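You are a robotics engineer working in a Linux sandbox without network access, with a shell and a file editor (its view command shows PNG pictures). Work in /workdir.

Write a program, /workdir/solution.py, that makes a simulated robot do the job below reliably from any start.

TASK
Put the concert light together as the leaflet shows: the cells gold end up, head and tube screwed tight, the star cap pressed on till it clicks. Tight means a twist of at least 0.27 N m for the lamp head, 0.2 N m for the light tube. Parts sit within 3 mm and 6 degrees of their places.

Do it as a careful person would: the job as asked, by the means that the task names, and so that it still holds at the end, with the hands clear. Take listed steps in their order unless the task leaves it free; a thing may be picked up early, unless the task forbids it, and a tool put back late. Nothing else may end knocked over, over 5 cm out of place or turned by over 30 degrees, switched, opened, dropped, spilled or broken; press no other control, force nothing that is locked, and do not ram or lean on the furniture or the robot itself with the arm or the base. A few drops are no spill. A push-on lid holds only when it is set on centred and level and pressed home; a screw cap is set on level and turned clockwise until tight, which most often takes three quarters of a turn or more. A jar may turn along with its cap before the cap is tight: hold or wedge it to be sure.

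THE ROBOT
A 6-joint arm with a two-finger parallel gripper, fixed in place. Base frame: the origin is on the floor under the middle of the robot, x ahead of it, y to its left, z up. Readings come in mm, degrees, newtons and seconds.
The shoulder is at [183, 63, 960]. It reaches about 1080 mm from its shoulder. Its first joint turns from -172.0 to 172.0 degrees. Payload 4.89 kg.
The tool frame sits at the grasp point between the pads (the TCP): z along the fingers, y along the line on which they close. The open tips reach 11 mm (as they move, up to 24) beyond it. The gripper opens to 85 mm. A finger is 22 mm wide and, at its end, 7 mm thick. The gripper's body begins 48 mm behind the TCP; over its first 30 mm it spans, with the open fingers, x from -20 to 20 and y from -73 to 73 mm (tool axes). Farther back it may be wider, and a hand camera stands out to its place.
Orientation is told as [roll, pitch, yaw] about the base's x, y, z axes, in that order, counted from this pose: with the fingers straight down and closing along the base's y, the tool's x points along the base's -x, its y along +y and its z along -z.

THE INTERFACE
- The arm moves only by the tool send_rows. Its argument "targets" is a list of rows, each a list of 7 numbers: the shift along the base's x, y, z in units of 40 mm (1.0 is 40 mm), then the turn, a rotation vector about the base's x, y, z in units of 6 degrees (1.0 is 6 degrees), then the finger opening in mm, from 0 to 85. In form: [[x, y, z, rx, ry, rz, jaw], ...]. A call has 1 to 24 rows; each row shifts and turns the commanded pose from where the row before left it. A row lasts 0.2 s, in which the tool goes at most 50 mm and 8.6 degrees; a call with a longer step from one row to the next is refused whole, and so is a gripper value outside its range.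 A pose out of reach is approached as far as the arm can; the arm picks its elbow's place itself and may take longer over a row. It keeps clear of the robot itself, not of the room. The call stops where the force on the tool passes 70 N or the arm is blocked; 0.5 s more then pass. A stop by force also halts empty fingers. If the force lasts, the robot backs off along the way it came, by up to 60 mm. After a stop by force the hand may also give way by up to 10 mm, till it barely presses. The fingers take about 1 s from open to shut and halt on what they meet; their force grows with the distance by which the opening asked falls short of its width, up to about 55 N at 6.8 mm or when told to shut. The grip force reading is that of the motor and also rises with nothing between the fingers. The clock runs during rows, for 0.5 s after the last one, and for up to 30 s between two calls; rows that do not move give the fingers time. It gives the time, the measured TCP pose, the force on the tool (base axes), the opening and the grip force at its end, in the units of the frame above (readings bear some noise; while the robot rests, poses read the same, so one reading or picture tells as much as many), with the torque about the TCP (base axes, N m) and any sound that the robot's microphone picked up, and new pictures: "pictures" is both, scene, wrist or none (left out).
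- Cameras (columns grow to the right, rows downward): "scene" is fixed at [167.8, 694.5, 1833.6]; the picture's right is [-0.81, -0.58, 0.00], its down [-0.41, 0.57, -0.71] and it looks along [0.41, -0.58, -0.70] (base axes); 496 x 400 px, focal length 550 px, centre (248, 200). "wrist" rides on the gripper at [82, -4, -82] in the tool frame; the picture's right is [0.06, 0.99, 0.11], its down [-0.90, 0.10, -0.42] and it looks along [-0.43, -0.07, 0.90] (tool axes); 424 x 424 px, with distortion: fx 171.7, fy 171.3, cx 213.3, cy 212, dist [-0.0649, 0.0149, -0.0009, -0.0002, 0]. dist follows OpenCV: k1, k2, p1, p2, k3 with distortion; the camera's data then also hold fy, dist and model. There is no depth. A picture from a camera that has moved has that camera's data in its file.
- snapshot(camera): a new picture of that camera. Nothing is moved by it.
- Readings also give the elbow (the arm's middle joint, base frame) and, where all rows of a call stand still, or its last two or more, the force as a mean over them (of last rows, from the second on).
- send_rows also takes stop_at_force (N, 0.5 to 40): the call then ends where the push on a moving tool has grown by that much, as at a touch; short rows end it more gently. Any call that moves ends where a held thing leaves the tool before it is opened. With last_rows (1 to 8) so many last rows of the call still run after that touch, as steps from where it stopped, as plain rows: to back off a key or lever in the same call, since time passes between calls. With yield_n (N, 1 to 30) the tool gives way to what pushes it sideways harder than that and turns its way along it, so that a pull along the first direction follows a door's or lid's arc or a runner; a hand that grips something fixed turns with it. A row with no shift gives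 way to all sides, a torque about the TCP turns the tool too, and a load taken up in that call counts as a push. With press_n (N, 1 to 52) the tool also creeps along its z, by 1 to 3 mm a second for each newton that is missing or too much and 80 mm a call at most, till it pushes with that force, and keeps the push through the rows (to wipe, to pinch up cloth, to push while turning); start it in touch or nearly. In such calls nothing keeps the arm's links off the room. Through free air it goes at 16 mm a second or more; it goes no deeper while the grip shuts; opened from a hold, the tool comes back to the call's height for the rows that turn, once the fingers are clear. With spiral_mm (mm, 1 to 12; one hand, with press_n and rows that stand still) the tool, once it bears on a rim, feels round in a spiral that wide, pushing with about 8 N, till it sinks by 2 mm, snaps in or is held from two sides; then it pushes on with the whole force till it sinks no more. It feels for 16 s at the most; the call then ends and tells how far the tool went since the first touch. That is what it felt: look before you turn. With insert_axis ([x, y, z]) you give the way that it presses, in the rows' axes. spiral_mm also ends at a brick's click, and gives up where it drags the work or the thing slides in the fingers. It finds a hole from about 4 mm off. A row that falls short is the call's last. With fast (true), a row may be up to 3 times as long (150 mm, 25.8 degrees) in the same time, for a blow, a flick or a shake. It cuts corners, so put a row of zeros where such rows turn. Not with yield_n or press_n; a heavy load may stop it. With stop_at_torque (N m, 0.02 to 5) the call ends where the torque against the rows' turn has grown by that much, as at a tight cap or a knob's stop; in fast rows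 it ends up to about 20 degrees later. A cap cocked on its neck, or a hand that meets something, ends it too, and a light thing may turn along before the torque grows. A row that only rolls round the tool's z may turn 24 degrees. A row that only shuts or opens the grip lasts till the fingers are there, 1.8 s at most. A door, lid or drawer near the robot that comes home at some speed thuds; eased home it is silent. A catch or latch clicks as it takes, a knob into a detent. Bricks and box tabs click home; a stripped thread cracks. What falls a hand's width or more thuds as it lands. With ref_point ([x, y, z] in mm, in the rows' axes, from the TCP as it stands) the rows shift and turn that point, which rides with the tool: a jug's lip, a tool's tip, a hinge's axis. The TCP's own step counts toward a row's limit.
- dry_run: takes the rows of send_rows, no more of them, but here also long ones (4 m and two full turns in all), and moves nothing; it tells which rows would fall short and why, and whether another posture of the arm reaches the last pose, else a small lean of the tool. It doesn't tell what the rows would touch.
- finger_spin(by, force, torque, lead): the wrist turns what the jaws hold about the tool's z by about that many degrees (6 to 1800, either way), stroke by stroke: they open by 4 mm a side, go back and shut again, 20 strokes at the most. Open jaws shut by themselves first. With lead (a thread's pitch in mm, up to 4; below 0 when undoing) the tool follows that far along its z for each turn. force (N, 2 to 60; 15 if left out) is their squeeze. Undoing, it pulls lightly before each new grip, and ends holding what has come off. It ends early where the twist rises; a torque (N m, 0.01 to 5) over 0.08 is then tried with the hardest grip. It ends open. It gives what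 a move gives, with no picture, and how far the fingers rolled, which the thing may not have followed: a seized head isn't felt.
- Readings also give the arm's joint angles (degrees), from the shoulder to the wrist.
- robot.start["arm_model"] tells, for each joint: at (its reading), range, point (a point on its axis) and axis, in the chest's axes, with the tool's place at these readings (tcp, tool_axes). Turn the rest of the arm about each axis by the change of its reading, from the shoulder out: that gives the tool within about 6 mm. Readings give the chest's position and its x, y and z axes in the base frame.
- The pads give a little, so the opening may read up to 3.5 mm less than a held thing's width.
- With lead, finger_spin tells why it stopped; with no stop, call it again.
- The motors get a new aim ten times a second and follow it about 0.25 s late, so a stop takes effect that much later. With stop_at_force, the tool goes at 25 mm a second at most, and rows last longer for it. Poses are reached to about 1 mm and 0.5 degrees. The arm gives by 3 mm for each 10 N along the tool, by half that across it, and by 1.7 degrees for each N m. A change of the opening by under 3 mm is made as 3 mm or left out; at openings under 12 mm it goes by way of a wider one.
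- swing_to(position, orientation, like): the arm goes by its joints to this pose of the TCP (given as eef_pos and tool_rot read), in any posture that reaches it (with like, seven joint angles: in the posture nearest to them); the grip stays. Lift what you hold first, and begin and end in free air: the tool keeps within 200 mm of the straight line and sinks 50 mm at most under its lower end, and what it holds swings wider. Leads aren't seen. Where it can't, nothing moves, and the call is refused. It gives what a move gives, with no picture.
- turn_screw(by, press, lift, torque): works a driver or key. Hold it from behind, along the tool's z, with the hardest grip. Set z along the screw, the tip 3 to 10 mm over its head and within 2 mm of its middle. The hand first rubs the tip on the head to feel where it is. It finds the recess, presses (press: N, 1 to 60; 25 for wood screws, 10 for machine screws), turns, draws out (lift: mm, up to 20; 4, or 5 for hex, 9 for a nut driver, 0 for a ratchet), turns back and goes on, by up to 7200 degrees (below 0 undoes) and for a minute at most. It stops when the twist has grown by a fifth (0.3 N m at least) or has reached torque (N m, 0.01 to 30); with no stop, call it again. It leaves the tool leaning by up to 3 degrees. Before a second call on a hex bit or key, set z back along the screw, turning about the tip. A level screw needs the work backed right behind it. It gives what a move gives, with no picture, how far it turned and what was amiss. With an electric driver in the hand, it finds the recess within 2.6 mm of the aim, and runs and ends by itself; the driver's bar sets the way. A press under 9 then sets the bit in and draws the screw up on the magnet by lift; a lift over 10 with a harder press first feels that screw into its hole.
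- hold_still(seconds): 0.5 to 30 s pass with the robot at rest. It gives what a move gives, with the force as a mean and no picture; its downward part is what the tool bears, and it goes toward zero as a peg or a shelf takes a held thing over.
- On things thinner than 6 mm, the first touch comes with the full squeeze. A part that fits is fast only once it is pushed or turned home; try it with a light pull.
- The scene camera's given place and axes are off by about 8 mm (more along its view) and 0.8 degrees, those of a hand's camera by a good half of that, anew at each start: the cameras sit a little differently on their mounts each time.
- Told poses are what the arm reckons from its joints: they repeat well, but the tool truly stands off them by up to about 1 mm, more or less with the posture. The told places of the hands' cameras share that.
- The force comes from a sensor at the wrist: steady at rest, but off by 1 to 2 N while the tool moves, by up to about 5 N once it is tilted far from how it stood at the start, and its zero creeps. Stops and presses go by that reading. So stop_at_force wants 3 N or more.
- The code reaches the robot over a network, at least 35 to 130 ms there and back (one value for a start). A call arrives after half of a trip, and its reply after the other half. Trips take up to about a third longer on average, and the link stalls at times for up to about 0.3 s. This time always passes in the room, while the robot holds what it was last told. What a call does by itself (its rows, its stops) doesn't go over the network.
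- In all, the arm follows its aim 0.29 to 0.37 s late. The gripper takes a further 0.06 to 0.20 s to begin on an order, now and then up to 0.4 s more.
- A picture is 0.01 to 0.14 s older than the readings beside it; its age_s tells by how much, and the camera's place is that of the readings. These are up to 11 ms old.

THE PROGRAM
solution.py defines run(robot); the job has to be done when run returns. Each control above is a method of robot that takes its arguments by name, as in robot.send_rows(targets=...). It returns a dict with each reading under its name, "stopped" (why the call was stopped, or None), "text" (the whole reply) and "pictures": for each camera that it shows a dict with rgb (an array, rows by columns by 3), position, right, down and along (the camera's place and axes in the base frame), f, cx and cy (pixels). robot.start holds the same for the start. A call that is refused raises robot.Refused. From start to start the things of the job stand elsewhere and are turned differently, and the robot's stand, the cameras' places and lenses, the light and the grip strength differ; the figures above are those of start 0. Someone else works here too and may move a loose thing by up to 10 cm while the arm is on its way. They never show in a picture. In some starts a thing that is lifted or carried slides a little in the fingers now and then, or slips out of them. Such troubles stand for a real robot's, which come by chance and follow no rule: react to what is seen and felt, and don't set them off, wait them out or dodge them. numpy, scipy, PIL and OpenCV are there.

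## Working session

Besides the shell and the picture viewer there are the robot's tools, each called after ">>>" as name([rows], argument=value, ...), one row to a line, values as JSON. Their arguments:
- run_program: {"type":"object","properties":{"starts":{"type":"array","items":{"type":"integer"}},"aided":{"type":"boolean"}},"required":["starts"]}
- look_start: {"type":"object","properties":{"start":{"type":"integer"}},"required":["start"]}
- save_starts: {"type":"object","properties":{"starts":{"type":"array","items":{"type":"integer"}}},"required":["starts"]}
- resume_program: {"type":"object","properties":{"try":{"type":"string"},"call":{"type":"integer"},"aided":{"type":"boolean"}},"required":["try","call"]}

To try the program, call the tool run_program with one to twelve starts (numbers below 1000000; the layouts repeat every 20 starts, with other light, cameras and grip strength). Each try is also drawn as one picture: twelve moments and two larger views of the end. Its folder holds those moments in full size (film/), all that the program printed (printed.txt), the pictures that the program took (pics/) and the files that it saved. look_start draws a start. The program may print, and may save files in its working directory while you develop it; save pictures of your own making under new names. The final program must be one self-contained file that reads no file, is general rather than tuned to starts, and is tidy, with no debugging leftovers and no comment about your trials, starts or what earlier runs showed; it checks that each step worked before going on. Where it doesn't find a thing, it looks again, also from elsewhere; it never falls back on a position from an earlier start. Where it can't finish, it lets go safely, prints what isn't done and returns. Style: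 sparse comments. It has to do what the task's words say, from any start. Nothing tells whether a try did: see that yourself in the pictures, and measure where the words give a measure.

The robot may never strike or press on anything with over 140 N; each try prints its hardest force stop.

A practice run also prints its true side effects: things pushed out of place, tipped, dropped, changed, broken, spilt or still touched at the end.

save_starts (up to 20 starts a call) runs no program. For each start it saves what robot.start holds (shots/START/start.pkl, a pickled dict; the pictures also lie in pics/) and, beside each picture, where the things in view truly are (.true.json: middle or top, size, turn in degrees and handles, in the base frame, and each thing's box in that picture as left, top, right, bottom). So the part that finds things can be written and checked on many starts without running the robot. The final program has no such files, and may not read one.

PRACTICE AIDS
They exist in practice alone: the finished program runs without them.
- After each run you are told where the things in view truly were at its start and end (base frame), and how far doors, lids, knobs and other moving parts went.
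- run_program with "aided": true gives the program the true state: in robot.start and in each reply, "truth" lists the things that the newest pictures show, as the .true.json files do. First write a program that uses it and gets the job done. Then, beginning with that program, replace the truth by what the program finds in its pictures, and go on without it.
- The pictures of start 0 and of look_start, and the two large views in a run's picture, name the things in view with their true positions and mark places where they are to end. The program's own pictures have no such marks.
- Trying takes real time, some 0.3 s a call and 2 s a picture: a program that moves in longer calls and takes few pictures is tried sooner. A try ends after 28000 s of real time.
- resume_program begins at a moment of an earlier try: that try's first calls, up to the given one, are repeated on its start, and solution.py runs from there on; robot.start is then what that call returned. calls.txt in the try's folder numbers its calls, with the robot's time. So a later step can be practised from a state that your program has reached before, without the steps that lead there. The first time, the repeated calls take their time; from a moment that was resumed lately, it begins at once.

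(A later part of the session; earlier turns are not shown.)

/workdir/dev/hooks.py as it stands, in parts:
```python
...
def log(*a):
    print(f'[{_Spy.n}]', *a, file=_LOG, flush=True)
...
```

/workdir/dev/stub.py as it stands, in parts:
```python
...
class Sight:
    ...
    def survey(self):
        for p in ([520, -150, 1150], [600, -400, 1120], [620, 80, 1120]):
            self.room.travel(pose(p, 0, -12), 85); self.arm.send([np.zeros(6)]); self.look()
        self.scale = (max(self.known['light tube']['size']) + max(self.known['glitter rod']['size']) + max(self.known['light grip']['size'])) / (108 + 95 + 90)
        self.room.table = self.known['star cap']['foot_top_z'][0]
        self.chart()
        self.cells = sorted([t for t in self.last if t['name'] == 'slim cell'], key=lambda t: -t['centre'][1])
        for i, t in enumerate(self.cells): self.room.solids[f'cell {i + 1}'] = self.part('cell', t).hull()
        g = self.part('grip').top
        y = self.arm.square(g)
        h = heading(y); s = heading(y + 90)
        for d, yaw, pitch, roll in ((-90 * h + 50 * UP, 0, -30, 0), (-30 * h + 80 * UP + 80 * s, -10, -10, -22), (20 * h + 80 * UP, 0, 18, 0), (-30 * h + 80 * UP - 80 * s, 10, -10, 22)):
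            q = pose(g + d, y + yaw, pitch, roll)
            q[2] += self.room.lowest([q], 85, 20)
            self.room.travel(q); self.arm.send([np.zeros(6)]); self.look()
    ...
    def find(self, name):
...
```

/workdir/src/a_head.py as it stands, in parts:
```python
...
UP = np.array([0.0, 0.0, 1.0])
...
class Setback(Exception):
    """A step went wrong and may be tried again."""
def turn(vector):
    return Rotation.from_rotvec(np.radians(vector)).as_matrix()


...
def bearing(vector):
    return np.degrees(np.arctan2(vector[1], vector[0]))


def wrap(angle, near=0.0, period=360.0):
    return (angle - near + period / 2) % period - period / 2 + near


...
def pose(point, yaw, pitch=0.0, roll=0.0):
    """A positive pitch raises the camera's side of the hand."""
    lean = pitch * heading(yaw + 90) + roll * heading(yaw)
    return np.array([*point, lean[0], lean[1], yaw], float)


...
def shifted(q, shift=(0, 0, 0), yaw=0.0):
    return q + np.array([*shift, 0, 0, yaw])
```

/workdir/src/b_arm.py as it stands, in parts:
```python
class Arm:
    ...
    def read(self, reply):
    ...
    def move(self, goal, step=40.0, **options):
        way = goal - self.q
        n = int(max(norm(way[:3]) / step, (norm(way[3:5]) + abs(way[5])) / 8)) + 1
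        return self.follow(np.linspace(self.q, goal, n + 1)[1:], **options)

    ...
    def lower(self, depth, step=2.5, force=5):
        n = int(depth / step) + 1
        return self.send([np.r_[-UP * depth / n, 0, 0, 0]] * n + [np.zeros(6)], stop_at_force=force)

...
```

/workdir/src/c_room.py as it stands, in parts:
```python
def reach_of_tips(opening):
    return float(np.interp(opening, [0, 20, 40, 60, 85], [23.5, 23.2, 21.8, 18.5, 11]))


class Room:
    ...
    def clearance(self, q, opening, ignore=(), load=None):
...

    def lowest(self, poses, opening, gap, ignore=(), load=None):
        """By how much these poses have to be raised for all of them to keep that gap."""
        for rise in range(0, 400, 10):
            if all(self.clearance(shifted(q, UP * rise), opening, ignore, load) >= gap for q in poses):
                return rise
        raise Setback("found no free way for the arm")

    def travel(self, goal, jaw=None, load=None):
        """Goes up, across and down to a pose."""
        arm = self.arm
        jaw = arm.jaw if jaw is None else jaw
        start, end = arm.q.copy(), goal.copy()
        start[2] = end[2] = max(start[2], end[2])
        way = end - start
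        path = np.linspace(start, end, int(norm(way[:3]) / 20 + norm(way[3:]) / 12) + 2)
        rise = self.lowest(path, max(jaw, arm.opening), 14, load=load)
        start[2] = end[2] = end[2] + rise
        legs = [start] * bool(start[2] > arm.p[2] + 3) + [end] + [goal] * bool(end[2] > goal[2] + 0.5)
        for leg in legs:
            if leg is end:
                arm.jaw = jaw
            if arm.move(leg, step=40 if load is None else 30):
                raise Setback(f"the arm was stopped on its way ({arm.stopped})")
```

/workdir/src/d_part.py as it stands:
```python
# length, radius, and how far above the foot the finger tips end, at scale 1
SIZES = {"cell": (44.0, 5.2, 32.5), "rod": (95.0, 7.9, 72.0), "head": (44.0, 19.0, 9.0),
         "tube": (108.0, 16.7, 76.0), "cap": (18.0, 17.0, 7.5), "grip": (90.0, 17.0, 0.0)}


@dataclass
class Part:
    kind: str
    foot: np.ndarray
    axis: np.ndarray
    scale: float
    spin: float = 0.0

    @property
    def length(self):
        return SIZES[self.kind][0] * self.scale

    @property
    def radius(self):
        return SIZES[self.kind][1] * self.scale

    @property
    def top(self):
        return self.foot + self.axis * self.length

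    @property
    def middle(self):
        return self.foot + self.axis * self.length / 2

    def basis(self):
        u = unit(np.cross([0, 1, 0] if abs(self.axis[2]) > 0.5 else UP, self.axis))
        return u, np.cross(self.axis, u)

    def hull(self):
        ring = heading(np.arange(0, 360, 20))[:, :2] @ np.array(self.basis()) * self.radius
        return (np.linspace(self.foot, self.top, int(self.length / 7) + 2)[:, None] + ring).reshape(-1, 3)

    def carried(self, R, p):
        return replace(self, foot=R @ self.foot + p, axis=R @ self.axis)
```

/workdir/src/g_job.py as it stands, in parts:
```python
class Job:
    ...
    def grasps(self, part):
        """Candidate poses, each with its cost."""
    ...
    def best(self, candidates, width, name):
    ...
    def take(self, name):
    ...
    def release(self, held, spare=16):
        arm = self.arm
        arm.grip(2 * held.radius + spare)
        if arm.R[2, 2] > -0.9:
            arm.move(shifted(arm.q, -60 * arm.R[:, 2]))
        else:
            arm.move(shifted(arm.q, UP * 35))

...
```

```bash
cd /workdir && cat src/g_job.py
```

```text
class Job:
    def __init__(self, robot):
        self.arm = Arm(robot)
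        self.room = Room(self.arm)
        self.room.table = 740.0
        self.sight = Sight(self.arm, self.room)

    def grasps(self, part):
        """Candidate poses, each with its cost."""
        square, reach = self.arm.square(part.foot), reach_of_tips(2 * part.radius)
        if part.axis[2] > 0.5:
            for pitch in (0, -12, -22):
                for offset in range(-150, 151, 15):
                    q = pose(part.foot, square + offset, pitch)
                    tips = SIZES[part.kind][2] * part.scale + 11 * abs(np.sin(np.radians(pitch)))
                    yield shifted(q, UP * tips - reach * axes(q)[:, 2]), abs(offset) / 40 + abs(pitch)
            return
        along = {"tube": 0.55, "rod": 0.7, "cell": 0.8}.get(part.kind, 0.5) * part.length
        for pitch in (35, 45, 25):
            q = pose(part.foot + part.axis * along, wrap(bearing(part.axis), square), pitch)
            beyond = min(9.0, (part.radius - 1.5 - 11 * np.sin(np.radians(pitch))) / np.cos(np.radians(pitch)))
            yield shifted(q, (beyond - reach) * axes(q)[:, 2]), abs(pitch - 36) / 5

    def best(self, candidates, width, name):
        options = []
        for q, cost in candidates:
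            for spare in (20, 10):
                gap = min(self.room.clearance(shifted(q, UP * z), width + spare, [name]) for z in (0, 30, 60))
                if gap > 2.5:
                    options.append((min(gap, 14) + spare / 3 - cost, q, width + spare))
        return max(options, key=lambda o: o[0])[1:] if options else None

    def take(self, name):
        arm, room = self.arm, self.room
        part = self.sight.find(name)
        choice = self.best(self.grasps(part), 2 * part.radius, name)
        if choice is None:
            raise Setback(f"no room to grasp the {name}")
        q, jaw = choice
        above = max(part.hull()[:, 2]) + 34 - q[2]
        room.travel(shifted(q, UP * above), jaw)
        if not self.sight.still_there(name, part):
            raise Setback(f"the {name} has moved")
        if arm.move(q, step=5, stop_at_force=6):
            arm.move(shifted(arm.q, UP * above))
            raise Setback(f"the fingers met something by the {name}")
        arm.settle(q, 0.5)
        if not self.sight.still_there(name, part):
            arm.move(shifted(arm.q, UP * above))
            raise Setback(f"the {name} has moved")
        arm.grip(2 * part.radius - 7)
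        held = part.carried(arm.R.T, -arm.R.T @ arm.p)
        held = replace(held, foot=held.foot * [1, 0, 1], axis=unit(held.axis * [1, 0, 1]))
        held = self.sight.in_hand(held)
        del room.solids[name]
        if arm.move(shifted(arm.q, UP * 30), step=8) or arm.move(shifted(arm.q, UP * 40), step=20):
            raise Setback(f"could not lift the {name} ({arm.stopped})")
        return self.sight.in_hand(held)

    def standing(self, held, foot, yaw):
        """The pose in which the held part stands upright with its foot at that point."""
        q = pose(foot, yaw, np.degrees(np.arctan2(held.axis[0], -held.axis[2])))
        return shifted(q, -axes(q) @ held.foot)

    def insert(self, held, mouth, depth, over):
        arm, room = self.arm, self.room
        square = arm.square(mouth)
        yaws = square + np.arange(-90, 91, 15)
        score = [min(20, *(room.clearance(self.standing(held, mouth + UP * z, y), 2 * held.radius + 16, ["grip", "head", "rod", "tube"])
                           for z in (-depth, over))) - abs(y - square - 15) / 30 for y in yaws]
        yaw = yaws[np.argmax(score)]
        room.travel(self.standing(held, mouth + UP * (over + 20), yaw), load=held.hull())
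        held = self.sight.in_hand(held)
        if over:
            arm.move(self.standing(held, mouth + UP * (over + 4), yaw), step=8)
            arm.settle(self.standing(held, mouth + UP * (over + 4), yaw), 0.6)
        arm.move(self.standing(held, mouth + UP * 3, yaw), step=5, stop_at_force=6)
        spots = np.mgrid[-3:3.1:0.2, -3:3.1:0.2].reshape(2, -1).T
        belief = (1 + (norm(spots, axis=1) / 0.8) ** 2) ** -2.0
        for attempt in range(14):
            arm.settle(self.standing(held, mouth + [*spots[belief.argmax()], 3], yaw))
            if not attempt: held = self.sight.in_hand(held)
            offset = held.carried(arm.R, arm.p).foot - mouth
            arm.lower(offset[2] + depth + 3 * (held.kind != "cell"))
            sunk = mouth[2] - held.carried(arm.R, arm.p).foot[2]
            log('  sunk', held.kind, round(sunk, 1), 'of', round(depth, 1), 'off', offset[:2])
            if sunk > depth - 3:
                self.sight.in_hand(held)
                return held
            belief *= 1 - 0.95 * np.exp(-(norm(spots - offset[:2], axis=1) / 0.6) ** 4)
            arm.lift(3 + max(0, sunk))
        raise Setback(f"the {held.kind} did not go into its seat")

    def release(self, held, spare=16):
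        arm = self.arm
        arm.grip(2 * held.radius + spare)
        if arm.R[2, 2] > -0.9:
            arm.move(shifted(arm.q, -60 * arm.R[:, 2]))
        else:
            arm.move(shifted(arm.q, UP * 35))

    def push(self, top, force):
        arm = self.arm
        q = pose(top + UP * 23.5, arm.q[5])
        self.room.travel(shifted(q, UP * 22), 0)
        arm.grip(0)
        arm.move(shifted(q, -UP * 6), step=3, stop_at_force=5)
        heard = arm.text
        log('  touch at', round(arm.p[2] - q[2], 1))
        arm.press(force, 8)
        heard += arm.text
        log('  pressed to', round(arm.p[2] - q[2], 1))
        arm.move(shifted(q, UP * 30))
        return heard

    def fit_cell(self, k):
        grip = self.sight.measure("grip")
        self.spin = wrap(grip.spin, getattr(self, 'spin', grip.spin), 120)
        mouth = grip.top + 7.5 * grip.scale * heading(self.spin + 120 * k)
        held = self.insert(self.take(f"cell {k + 1}"), mouth, 15 * grip.scale, 12 * bool(k))
        self.release(held, 6)
        self.push(mouth + UP * 12 * grip.scale, 15)

    def regrip(self, part, yaw):
        arm = self.arm
        q = pose(part.foot + UP * (SIZES[part.kind][2] * part.scale + reach_of_tips(2 * part.radius)), yaw)
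        if norm(arm.p - q[:3]) < 15 and norm(arm.q[3:5]) < 3:
            arm.grip(2 * part.radius + 14)
            if abs(arm.q[5] - yaw) > 1: arm.roll(arm.q[5] - yaw)
        else:
            self.room.travel(pose(part.top + UP * 38, yaw), 2 * part.radius + 22)
            arm.move(q, step=5, stop_at_force=6)
        arm.settle(q, 0.5)
        zero = arm.force, arm.torque
        arm.grip(0)
        return zero

    def screw(self, part, twist):
        arm = self.arm
        start = arm.square(part.foot) + 150
        for stroke in range(7):
            zero = self.regrip(part, start)
            arm.press(30)
            z = arm.p[2]
            arm.roll(300, 15, press_n=30)
            tw = -(arm.torque - zero[1]) @ arm.R[:, 2]
            sunk = z - arm.p[2]
            log('  stroke', part.kind, z, round(sunk, 1), 'tw', round(tw, 2), rel(arm, part.kind))
            arm.ease(zero[0])
            if stroke > 2 and (sunk < 0.7 or tw > 0.1):
                break
        zero = self.regrip(part, start - 60)
        home = arm.q.copy()
        pivot = np.array([*part.foot[:2], self.room.table + 18])
        side = heading(arm.q[5] + 70)
        lever = arm.p[2] - pivot[2]
        arm.press(40)
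        need, good = 300 / lever, 0
        for k in range(10):
            for _ in range(14):
                if -(arm.force - zero[0]) @ unit(side - arm.R[:, 2] * (side @ arm.R[:, 2])) > need or norm(arm.q[3:5]) > 10:
                    break
                arm.send([np.r_[0, 0, 0, np.cross(UP, side) * 0.7], np.zeros(6)], ref_point=list(pivot - arm.p), press_n=40)
            arm.roll(12, 3, press_n=40)
            tw = -(arm.torque - zero[1]) @ arm.R[:, 2]
            log('  tighten lean', round(norm(arm.q[3:5]), 1), 'F', ((arm.force - zero[0]) @ arm.R).round(), 'tw', round(tw, 2), rel(arm, part.kind))
            good += tw > twist
            need += 150 / lever * (tw <= twist)
            if good == 2: break
        arm.move(pose(home[:3], arm.q[5]), step=4)
        arm.ease(zero[0])
        log('  done', rel(arm, part.kind))
        arm.grip(2 * part.radius + 20)
        arm.lift(50)

    def fit_head(self):
        grip = self.sight.measure("grip")
        held = self.insert(self.take("head"), grip.top, 8 * grip.scale, 13)
        head = Part("head", grip.top - UP * 9 * grip.scale, UP, grip.scale)
        if norm(self.arm.q[3:5]) > 3:
            self.release(held)
        self.room.solids["head"] = head.hull()
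        self.screw(head, HEAD_T)

    def fit_rod(self):
        head = self.sight.measure("head")
        held = self.insert(self.take("rod"), head.top, 10 * head.scale, 0)
        self.release(held, 12)
        rod = Part("rod", head.top - UP * 10 * head.scale, UP, head.scale)
        self.room.solids["rod"] = rod.hull()
        self.push(rod.top, 15)

    def fit_tube(self):
        head = self.sight.measure("head")
        held = self.insert(self.take("tube"), head.top, 6 * head.scale, 86 * head.scale)
        self.release(held)
        tube = Part("tube", head.top - UP * 7 * head.scale, UP, head.scale)
        self.room.solids["tube"] = tube.hull()
        self.screw(tube, TUBE_T)

    def fit_cap(self):
        tube = self.sight.measure("tube")
        held = self.insert(self.take("cap"), tube.top, 5 * tube.scale, 0)
        self.release(held)
        cap = Part("cap", tube.top - UP * 5 * tube.scale, UP, tube.scale)
        self.room.solids["cap"] = cap.hull()
        log('  SNAP', 'snap' in self.push(cap.top, 52))
        self.sight.measure("cap")


HEAD_T = 0.45
TUBE_T = 0.38

def run(robot):
    job = Job(robot)
    job.sight.survey()
    for step in [lambda k=k: job.fit_cell(k) for k in range(3)] + [job.fit_head, job.fit_rod, job.fit_tube, job.fit_cap]:
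        for attempt in range(3):
            try:
                step()
                break
            except Setback as e:
                log('SETBACK', e)
                if 'moved' not in str(e):
                    job.sight.look()
                    robot.hold_still(seconds=2)
                    job.sight.look()
                    print('gave up:', e)
                    return
    job.room.travel(pose([400, -150, 1150], 0))
```

```bash
cd /workdir && cat dev/ba0.py dev/vis0.py dev/mont.py dev/summ.py dev/layouts.py; python dev/layouts.py; ls runs | tail -30; ls runs/034_start1 | head -100; du -sh runs; df -h . | tail -1
```

```text
import pickle,glob,sys,time,numpy as np,cv2
from scipy.optimize import least_squares
from scipy.spatial.transform import Rotation
from scipy.sparse import coo_matrix
from scipy.sparse.csgraph import connected_components
def feats(d):
    p=d['pic']
    g=cv2.cvtColor(p['rgb'],cv2.COLOR_RGB2GRAY)
    g=np.clip(g*(220/np.percentile(g,99)),0,255).astype(np.uint8)
    sift=cv2.SIFT_create(0,4,0.03,10,1.3,enable_precise_upscale=True)
    k,de=sift.detectAndCompute(g,None)
    uv=np.array([q.pt for q in k]); sz=np.array([q.size for q in k])
    ok=sz<9
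    uv,de=uv[ok],de[ok]
    K=np.array([[p['f'],0,p['cx']],[0,p['fy'],p['cy']],[0,0,1]])
    xy=cv2.undistortPointsIter(uv[:,None],K,np.array(p['dist']),None,None,(3,30,1e-6))[:,0]
    r=np.c_[xy,np.ones(len(xy))]; r/=np.linalg.norm(r,axis=1)[:,None]
    A=np.array([p['right'],p['down'],p['along']])
    de=np.sqrt(de/de.sum(1)[:,None])
    return r@A,de,uv
def calib(D,F):
    V=np.concatenate([np.full(len(f[0]),i) for i,f in enumerate(F)])
    off=np.r_[0,np.cumsum([len(f[0]) for f in F])]
    rays=np.concatenate([f[0] for f in F])
    C=np.array([d['pic']['position'] for d in D]); R=np.array([d['R'] for d in D])
    E=[]
    for i in range(len(D)):
        for j in range(i):
            S=F[i][1]@F[j][1].T
            b=C[i]-C[j]; b/=np.linalg.norm(b)
            n=np.cross(F[i][0],b); n/=np.linalg.norm(n,axis=1)[:,None]
            S[np.abs(n@F[j][0].T)>0.06]=0
            m=S.argmax(1); s=np.sort(S,1)[:,-2:]
            dd=np.sqrt(np.maximum(2-2*s,0))
            ok=(S.argmax(0)[m]==np.arange(len(m)))&(dd[:,1]<0.75*dd[:,0])&(dd[:,1]<0.4)
            E.append(np.c_[np.nonzero(ok)[0]+off[i],m[ok]+off[j]])
    E=np.concatenate(E)
    _,lab=connected_components(coo_matrix((np.ones(len(E)),E.T),(len(V),)*2),directed=False)
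    loc=np.einsum('nji,nj->ni',R[V],rays)
    def solve(x,idx):
        _,t=np.unique(lab[idx],return_inverse=True)
        d=np.einsum('nij,nj->ni',R[V[idx]],Rotation.from_rotvec(np.radians(x[3:])).apply(loc[idx]))
        c=(C+R@x[:3])[V[idx]]
        P=np.eye(3)-d[:,:,None]*d[:,None,:]
        w=np.ones(len(idx))
        for it in range(2):
            A=np.zeros((t.max()+1,3,3)); b=np.zeros((t.max()+1,3))
            np.add.at(A,t,P*w[:,None,None]); np.add.at(b,t,np.einsum('nij,nj->ni',P,c)*w[:,None])
            X=np.linalg.solve(A+1e-9*np.eye(3),b[...,None])[...,0]
            dist=np.einsum('ni,ni->n',X[t]-c,d)
            w=(200/np.maximum(np.abs(dist),50))**2
        e=np.einsum('nij,nj->ni',P,X[t]-c)/np.maximum(np.abs(dist),50)[:,None]*190
        return e,dist,t,X
    idx=np.nonzero(np.bincount(lab)[lab]>=2)[0]
    x=np.zeros(6)
    for lim in (8,2,1):
        e,dist,t,X=solve(x,idx)
        bad=(np.linalg.norm(e,axis=1)>lim)|(dist<100)
        keep=idx[np.bincount(t,bad)[t]==0]
        r=least_squares(lambda x:solve(x,keep)[0].ravel(),x,loss='soft_l1',f_scale=lim/6)
        x=r.x
    cov=np.linalg.inv(r.jac.T@r.jac)*np.mean(r.fun**2)*3
    return x,np.sqrt(np.diag(cov)),len(keep),len(idx),np.sqrt(np.mean(r.fun**2)*1.5)
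if __name__=='__main__':
  np.set_printoptions(precision=2,suppress=True,linewidth=150)
  for run in ('004_start12','004_start3'):
    fs=sorted(glob.glob(f'runs/{run}/*.pkl'))
    D=[pickle.load(open(f,'rb')) for f in fs]
    t=time.time();F=[feats(d) for d in D];print([len(f[0]) for f in F],time.time()-t)
    for sub in (range(len(D)),range(12),range(5,12),[0,1,2]+list(range(12,22)),range(0,22,2),range(1,22,2)):
        t=time.time()
        print(*calib([D[i] for i in sub],[F[i] for i in sub]),round(time.time()-t,1))
import pickle,numpy as np,cv2
def proj(p,X):
    X=np.asarray(X,float)-p['position']
    z=X@p['along'];x=X@p['right']/z;y=X@p['down']/z
    k1,k2,p1,p2,k3=p.get('dist',np.zeros(5)); r2=x*x+y*y
    k=1+r2*(k1+r2*(k2+r2*k3))
    return np.stack([p['cx']+p['f']*(x*k+2*p1*x*y+p2*(r2+2*x*x)),p['cy']+p.get('fy',p['f'])*(y*k+p1*(r2+2*y*y)+2*p2*x*y)],-1)
def rect(p,c,u,v,half,res):
    g=np.arange(-half,half+1e-6,res)
    X=np.array(c)+g[None,:,None]*np.array(u)+g[:,None,None]*np.array(v)
    uv=proj(p,X).astype(np.float32)
    return cv2.remap(p['rgb'],uv[...,0],uv[...,1],cv2.INTER_CUBIC)
import sys,pickle,numpy as np
from PIL import Image, ImageDraw
def load(f):
    if f.endswith('.pkl'): return Image.fromarray(pickle.load(open(f,'rb'))['pic']['rgb'])
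    return Image.open(f).convert('RGB')
out,cols,sc=sys.argv[1],int(sys.argv[2]),float(sys.argv[3])
fs=sys.argv[4:]
ims=[load(f) for f in fs]
ims=[m.resize((int(m.width*sc),int(m.height*sc)),Image.LANCZOS) for m in ims]
w=max(m.width for m in ims);h=max(m.height for m in ims)
W=Image.new('RGB',(w*cols,h*((len(ims)+cols-1)//cols)))
for i,m in enumerate(ims):
    ImageDraw.Draw(m).text((3,3),'/'.join(fs[i].split('/')[-3:])[-48:],fill=(255,255,0))
    W.paste(m,(w*(i%cols),h*(i//cols)))
W.save(out)
import sys,re,glob
for d in sorted(sum([glob.glob(f'runs/{a}*') for a in sys.argv[1:]],[]),key=lambda s:(s[:8],int(s.split('start')[1]))):
    L=open(d+'/log.txt').read().split('\n')
    out=[]
    tries={}
    for l in L:
        m=re.search(r'sunk (\w+) ([-\d.]+) of',l)
        if m: tries[m[1]]=tries.get(m[1],0)+1
        m=re.search(r'stroke (\w+) [\d.]+ ([-\d.]+) tw ([-\d.]+)',l)
        if m: out.append(f'{m[2]}/{int(float(m[3])*100)}')
        m=re.search(r'tighten lean ([\d.]+).*tw ([-\d.]+) rel (\S+)',l)
        if m: out.append(f'T{int(float(m[2])*100)}'+(f'@{m[3]}' if m[3]!='?' else ''))
        if 'done' in l and 'rel' in l: out.append('|')
        if re.search('SLID|MOVED|SETBACK|heard|unseen|NOTE',l): out.append('<'+re.sub(' +',' ',l)[:110]+'>')
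    print(d[5:],''.join(f'{k[0]}{v}' for k,v in tries.items()),*out)
import json,glob,pickle,numpy as np
L={}
for d in sorted(glob.glob('/workdir/shots/*'),key=lambda s:int(s.split('/')[-1])):
    n=int(d.split('/')[-1])
    cur={}
    for f in sorted(glob.glob(d+'/pics/*.true.json')):
        for t in json.load(open(f))['things']:
            if t['name']=='slim cell':
                c=cur.setdefault('cells',[])
                if all(np.linalg.norm(np.subtract(t['centre'],o['centre'])[:2])>10 for o in c): c.append(t)
            else: cur[t['name']]=t
    l=L.setdefault(n%20,{})
    for k,v in cur.items():
        if k not in l or (k=='cells' and len(v)>len(l[k])): l[k]=v
if __name__=='__main__':
    for n in sorted(L):
        l=L[n]
        f=lambda k:(' %4d,%4d'%tuple(l[k]['centre'][:2])+'/%4d'%l[k]['yaw']) if k in l else ' '*15
        print('%2d'%n,*[k[-4:]+f(k) for k in ('light grip','cell holder','lamp head','light tube','star cap','leaflet')],l['leaflet']['size'] if 'leaflet' in l else '', l['light tube']['size'] if 'light tube' in l else '')
    print({k for l in L.values() for k in l})
 0 grip  707, -39/ -78 lder  769, 223/ -99 head  698,-162/-120 tube  848, -53/ 163  cap  976,-250/ 147 flet                 [35.0, 33.0, 108.0]
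 1 grip  540,-240/ -99 lder                head  624,-408/ 118 tube  524,-487/ 123  cap  397,-414/ -70 flet                 [35.0, 33.0, 107.0]
 2 grip  559,-268/ -96 lder                head  649,-525/ -30 tube  496,-355/ -91  cap  350,-586/   6 flet                 [34.0, 32.0, 103.0]
 3 grip                lder                head  626,-430/ 163 tube  781,-363/  81  cap  602,-538/ -85 flet                 [38.0, 36.0, 116.0]
 4 grip  578,-162/-100 lder                head  499,-201/-130 tube  372,-464/ 155  cap  420,-197/-168 flet                 [36.0, 34.0, 112.0]
 5 grip                lder  621,   7/ -62 head  842, -44/   9 tube  695,-272/ 116  cap  878,-305/  40 flet                 [36.0, 34.0, 110.0]
 6 grip                lder  533, -62/-124 head  820,-413/  82 tube  583,-546/ -43  cap  526,-254/ -48 flet                 [34.0, 33.0, 106.0]
 7 grip  450,-352/-104 lder  387,-195/ -87 head  409,-594/  16 tube  539,-328/ 179  cap  288,-584/ -83 flet  670,-450/-105 [447.0, 205.0, 282.0] [35.0, 33.0, 107.0]
 8 grip  614,-212/ -86 lder                head  720,-170/-162 tube  690,-388/ -82  cap  521,-202/ -28 flet                 [35.0, 33.0, 107.0]
 9 grip                lder  534, 218/ -79 head  590,-209/ 108 tube  540,-100/ 180  cap  666,-322/ 165 flet                 [34.0, 32.0, 104.0]
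10 grip  549, -57/ -86 lder  416, 107/-105 head  532,  46/-101 tube  523,-292/-180  cap  443,-101/  43 flet  725,   3/ -93 [447.0, 205.0, 283.0] [33.0, 31.0, 102.0]
11 grip  693,-124/ -89 lder                head  615,-473/  58 tube  600,-257/-161  cap  796,-149/-152 flet                 [34.0, 32.0, 104.0]
12 grip  591,-209/ -90 lder  462, -74/ -84 head  561,-347/-147 tube  604,-430/-157  cap  488,-517/   3 flet  757,-179/ -89 [395.0, 181.0, 249.0] [35.0, 33.0, 108.0]
13 grip  603,-121/ -88 lder                head  526,-163/ -89 tube  608,-281/-111  cap  646,-410/ 145 flet  792,  48/ -87 [451.0, 207.0, 285.0] [33.0, 31.0, 101.0]
14 grip  630, -48/ -87 lder  580,  64/-103 head  634,-183/ -23 tube  527,-177/ -66  cap  674,-302/ -13 flet  788,  77/ -84 [418.0, 192.0, 264.0] [36.0, 34.0, 110.0]
15 grip  517,-309/ -99 lder  598, -53/ -64 head  359,-657/ -42 tube  514,-447/   1  cap  410,-546/ 175 flet  815,-315/-112 [454.0, 208.0, 287.0] [34.0, 32.0, 104.0]
16 grip  669, -46/ -86 lder                head  546,-105/ -75 tube  671,-327/ 160  cap  659,-168/  37 flet                 [36.0, 34.0, 111.0]
17 grip  664,  11/ -80 lder                head  766,  42/ 162 tube  587,-165/  63  cap  809,-178/  78 flet                 [36.0, 34.0, 111.0]
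18 grip  655,-194/ -86 lder  560,  14/ -65 head  713, -74/  75 tube  526,-266/   5  cap  721,-298/  96 flet                 [36.0, 34.0, 111.0]
19 grip                lder                head  655,-300/ 172 tube  699,-185/  -7  cap  496,-334/  37 flet                 [34.0, 32.0, 105.0]
{'glitter rod', 'star cap', 'light tube', 'cells', 'lamp head', 'light grip', 'cell holder', 'leaflet'}
020_start12
021_start12
022_start12
023_start12
024_start12
025_start12
026_start12
027_start12
028_start12
029_start0
029_start12
030_start12
031_start12
032_start12
033_start12
034_start0
034_start1
034_start2
034_start3
034_start4
034_start5
034_start6
034_start7
035_start6
036_start6
037_start6
038_start6
039_start6
040_start6
041_start12
000_survey.pkl
001_survey.pkl
002_survey.pkl
003_survey.pkl
004_survey.pkl
005_survey.pkl
006_survey.pkl
007_fit_cell.measure.circle.pkl
008_fit_cell.measure.circle.pkl
009_fit_cell.measure.circle.pkl
010_fit_cell.take.find.pkl
011_fit_cell.take.find.pkl
012_fit_cell.take.find.pkl
013_fit_cell.take.still_there.pkl
014_fit_cell.take.still_there.pkl
015_fit_cell.take.in_hand.pkl
016_fit_cell.take.in_hand.pkl
017_fit_cell.insert.in_hand.pkl
018_fit_cell.insert.in_hand.pkl
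019_fit_cell.insert.in_hand.pkl
020_fit_cell.measure.circle.pkl
021_fit_cell.measure.circle.pkl
022_fit_cell.measure.circle.pkl
023_fit_cell.take.find.pkl
024_fit_cell.take.find.pkl
025_fit_cell.take.find.pkl
026_fit_cell.take.still_there.pkl
027_fit_cell.take.still_there.pkl
028_fit_cell.take.in_hand.pkl
029_fit_cell.take.in_hand.pkl
030_fit_cell.insert.in_hand.pkl
031_fit_cell.insert.in_hand.pkl
032_fit_cell.insert.in_hand.pkl
033_fit_cell.measure.circle.pkl
034_fit_cell.measure.circle.pkl
035_fit_cell.measure.circle.pkl
036_fit_cell.take.find.pkl
037_fit_cell.take.find.pkl
038_fit_cell.take.find.pkl
039_fit_cell.take.still_there.pkl
040_fit_cell.take.still_there.pkl
041_fit_cell.take.in_hand.pkl
042_fit_cell.take.in_hand.pkl
043_fit_cell.insert.in_hand.pkl
044_fit_cell.insert.in_hand.pkl
045_fit_cell.insert.in_hand.pkl
046_fit_head.measure.circle.pkl
047_fit_head.measure.circle.pkl
048_fit_head.measure.circle.pkl
049_fit_head.take.find.pkl
050_fit_head.take.find.pkl
051_fit_head.take.find.pkl
052_fit_head.take.still_there.pkl
053_fit_head.take.still_there.pkl
054_fit_head.take.in_hand.pkl
055_fit_head.take.in_hand.pkl
056_fit_head.insert.in_hand.pkl
057_fit_head.insert.in_hand.pkl
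058_fit_head.insert.in_hand.pkl
059_fit_rod.measure.circle.pkl
060_fit_rod.measure.circle.pkl
061_fit_rod.measure.circle.pkl
062_fit_rod.take.find.pkl
063_fit_rod.take.find.pkl
064_fit_rod.take.find.pkl
065_fit_rod.take.still_there.pkl
066_fit_rod.take.still_there.pkl
067_fit_rod.take.in_hand.pkl
068_fit_rod.take.in_hand.pkl
069_fit_rod.insert.in_hand.pkl
070_fit_rod.insert.in_hand.pkl
071_fit_rod.insert.in_hand.pkl
072_fit_tube.measure.circle.pkl
073_fit_tube.measure.circle.pkl
074_fit_tube.measure.circle.pkl
075_fit_tube.take.find.pkl
076_fit_tube.take.find.pkl
077_fit_tube.take.find.pkl
078_fit_tube.take.still_there.pkl
079_fit_tube.take.still_there.pkl
080_fit_tube.take.in_hand.pkl
081_fit_tube.take.in_hand.pkl
082_fit_tube.insert.in_hand.pkl
083_fit_tube.insert.in_hand.pkl
084_fit_tube.insert.in_hand.pkl
085_fit_cap.measure.circle.pkl
086_fit_cap.measure.circle.pkl
087_fit_cap.measure.circle.pkl
088_fit_cap.take.find.pkl
089_fit_cap.take.find.pkl
090_fit_cap.take.find.pkl
091_fit_cap.take.still_there.pkl
092_fit_cap.take.still_there.pkl
093_fit_cap.take.in_hand.pkl
094_fit_cap.take.in_hand.pkl
095_fit_cap.insert.in_hand.pkl
096_fit_cap.insert.in_hand.pkl
097_fit_cap.insert.in_hand.pkl
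098_fit_cap.measure.circle.pkl
099_fit_cap.measure.circle.pkl
1.2G	runs
/dev/vda        252G  2.6G   79G   4% /
```

```bash
cd /workdir && python dev/mont.py pics/m1.png 4 1 runs/034_start7/00[0-7]*.pkl runs/034_start7/0{11,13,14,18}*.pkl
```

```text
(no output)
```

View /workdir/pics/m1.png

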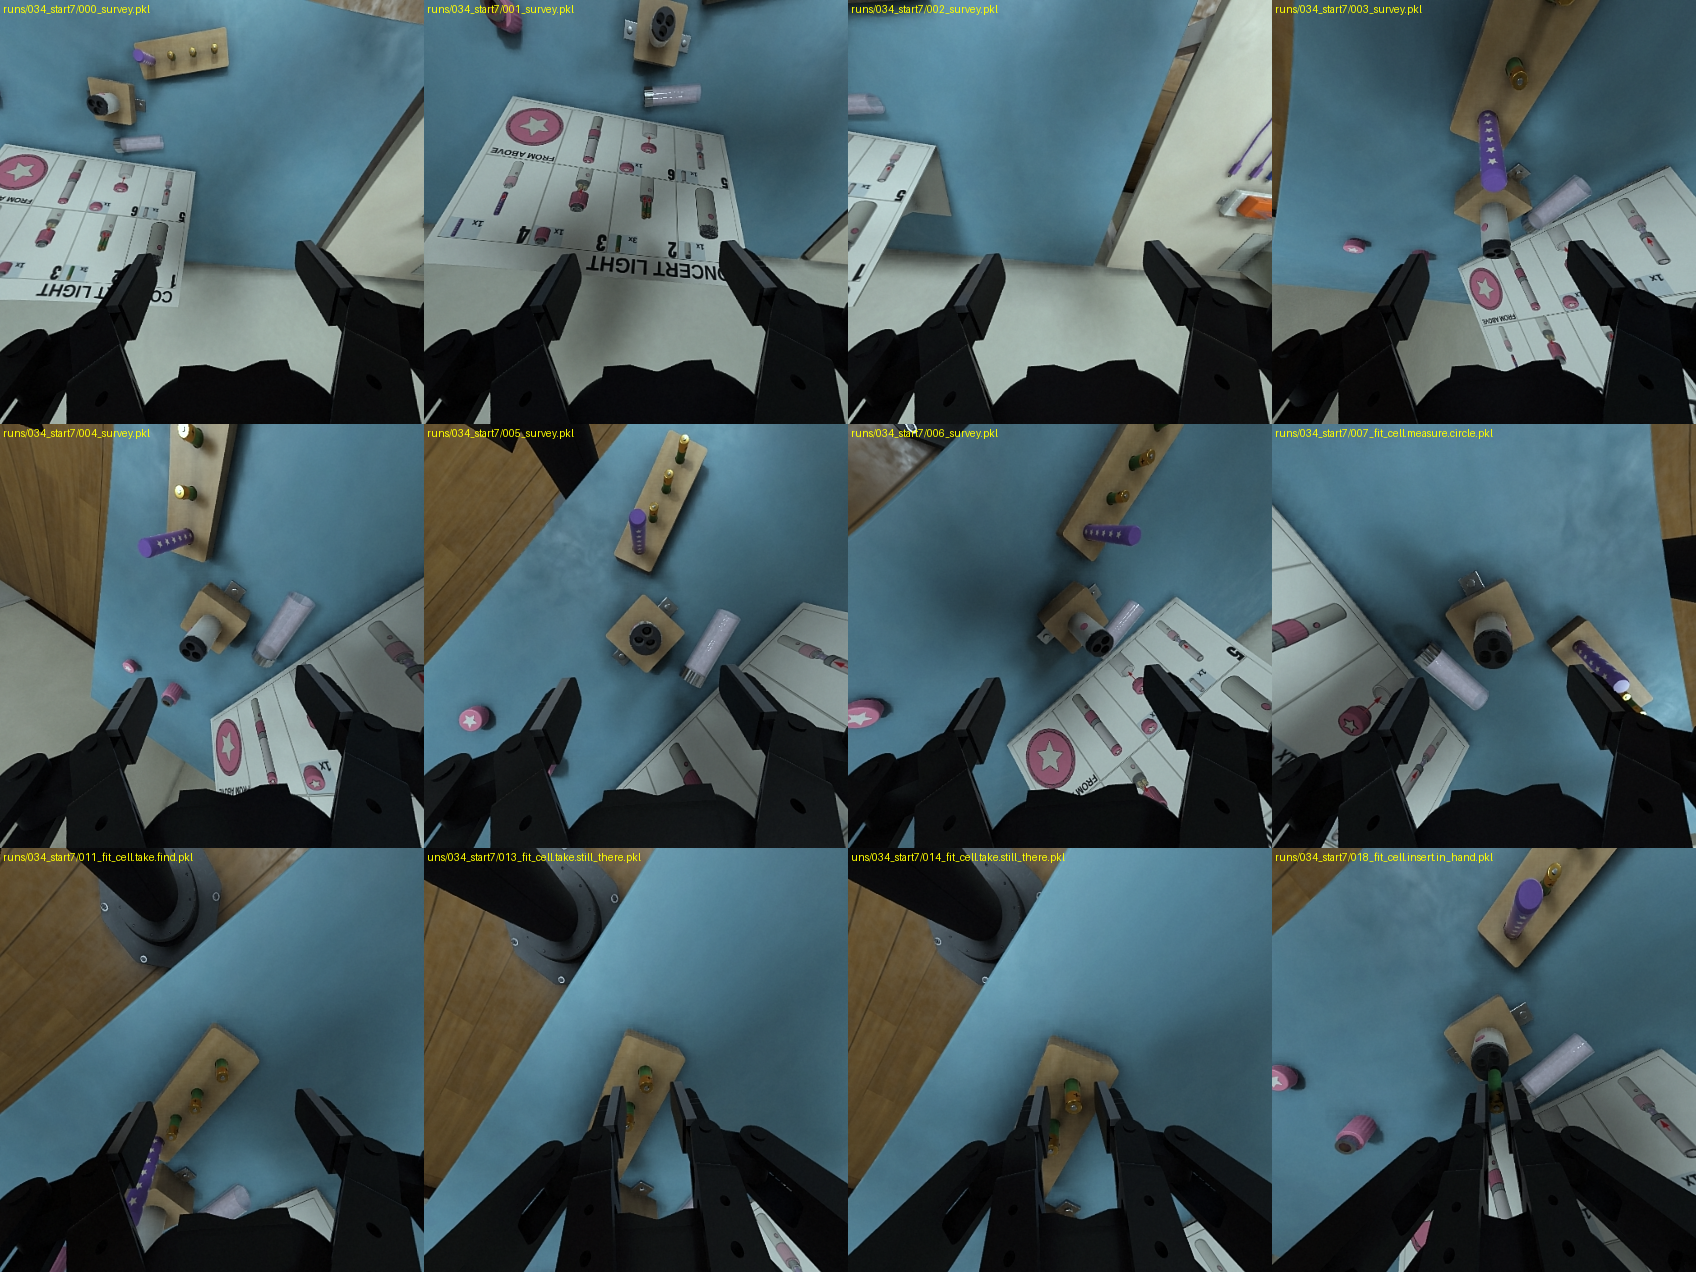

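```bash
cd /workdir && python - <<'E'
import re
s=open('src/c_room.py').read()
a=s.index('    def travel'); 
s=s[:a]+'''    def travel(self, goal, jaw=None, load=None):
        """Goes up, across on the lowest free slope, and down to a pose."""
        arm = self.arm
        jaw = arm.jaw if jaw is None else jaw
        way = goal - arm.q
        share = np.linspace(0, 1, int(norm(way[:2]) / 20 + norm(way[3:]) / 12) + 2)
        path = arm.q + share[:, None] * way
        path[1:-1, 2] = np.maximum(path[1:-1, 2], self.table + 85)
        floor = path[:, 2] + [self.lowest([q], max(jaw, arm.opening), 14, load) for q in path]
        starts = floor[0] + np.arange(0, 400, 10)
        ends = np.max((floor[1:] - np.outer(starts, 1 - share[1:])) / share[1:], axis=1)
        k = np.argmin(starts + ends + 0.5 * abs(starts - ends))
        start, end = path[0], path[-1]
        start[2], end[2] = starts[k], ends[k]
        legs = [start] * bool(start[2] > arm.p[2] + 3) + [end] + [goal] * bool(end[2] > goal[2] + 0.5)
        for leg in legs:
            if leg is end:
                arm.jaw = jaw
            if arm.move(leg, step=40 if load is None else 30):
                raise Setback(f"the arm was stopped on its way ({arm.stopped})")


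'''
s=s.replace('def lowest(self, poses, opening, gap, ignore=(), load=None)','def lowest(self, poses, opening, gap, load=None)').replace('opening, ignore, load) >= gap','opening, (), load) >= gap')
open('src/c_room.py','w').write(s)
s=open('dev/stub.py').read()
s=s.replace("for p in ([520, -150, 1150], [600, -400, 1120], [620, 80, 1120]):\n            self.room.travel(pose(p, 0, -12), 85)","for p in ([440, -480, 1130], [460, -190, 1130], [480, 100, 1130], [730, 100, 1130], [730, -170, 1130], [680, -440, 1130]):\n            self.room.travel(pose(p, 0, 0), 85)")
open('dev/stub.py','w').write(s)
s=open('src/g_job.py').read()
s=s.replace('''    def take(self, name):
        arm, room = self.arm, self.room
        part = self.sight.find(name)
        choice = self.best(self.grasps(part), 2 * part.radius, name)
        if choice is None:
            raise Setback(f"no room to grasp the {name}")
        q, jaw = choice
''','''    def take(self, name):
        part = self.sight.find(name)
        choice = self.best(self.grasps(part), 2 * part.radius, name)
        if choice is None:
            log('NOTE relocating', name)
            self.relocate(name, part)
            part = self.sight.find(name)
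            choice = self.best(self.grasps(part), 2 * part.radius, name)
        return self.pick(name, part, choice)

    def relocate(self, name, part):
        """Lays a part down where the hand has more room for it."""
        arm, room = self.arm, self.room
        width, square = 2 * part.radius, arm.square(part.middle)
        point = part.middle + UP * (reach_of_tips(width) - min(9.0, part.radius - 1.5))
        choice = self.best([(pose(point, wrap(bearing(part.axis) + flip, square)), 0) for flip in (0, 180)], width, name)
        others = cKDTree(np.concatenate([v for k, v in room.solids.items() if k != name])[:, :2])
        options = []
        for other in ("grip", "rack", "cap"):
            for share in (0, 0.3, 0.6):
                spot = part.middle + share * (room.solids[other].mean(0) - part.middle) * [1, 1, 0]
                for angle in range(-150, 181, 30):
                    laid = part.carried(turn(UP * angle), spot - turn(UP * angle) @ part.middle)
                    q = shifted(choice[0], spot - part.middle, angle)
                    gap = min(25, others.query(laid.hull()[:, :2])[0].min(), room.clearance(q, width + 16, [name]),
                              room.clearance(next(self.grasps(laid))[0], width + 20, [name]))
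                    options.append((gap - 5 * share - abs(angle) / 90, q))
        q = max(options, key=lambda o: o[0])[1]
        held = self.pick(name, part, choice)
        room.travel(shifted(q, UP * 20), load=held.hull())
        arm.lower(24)
        self.release(held)

    def pick(self, name, part, choice):
        arm, room = self.arm, self.room
        if choice is None:
            raise Setback(f"no room to grasp the {name}")
        q, jaw = choice
''')
open('src/g_job.py','w').write(s)
E
cat src/a_head.py src/b_arm.py src/c_room.py src/d_part.py dev/stub.py src/g_job.py dev/hooks.py > solution.py; python -c "import ast;ast.parse(open('solution.py').read())"
```

```text
(no output)
```

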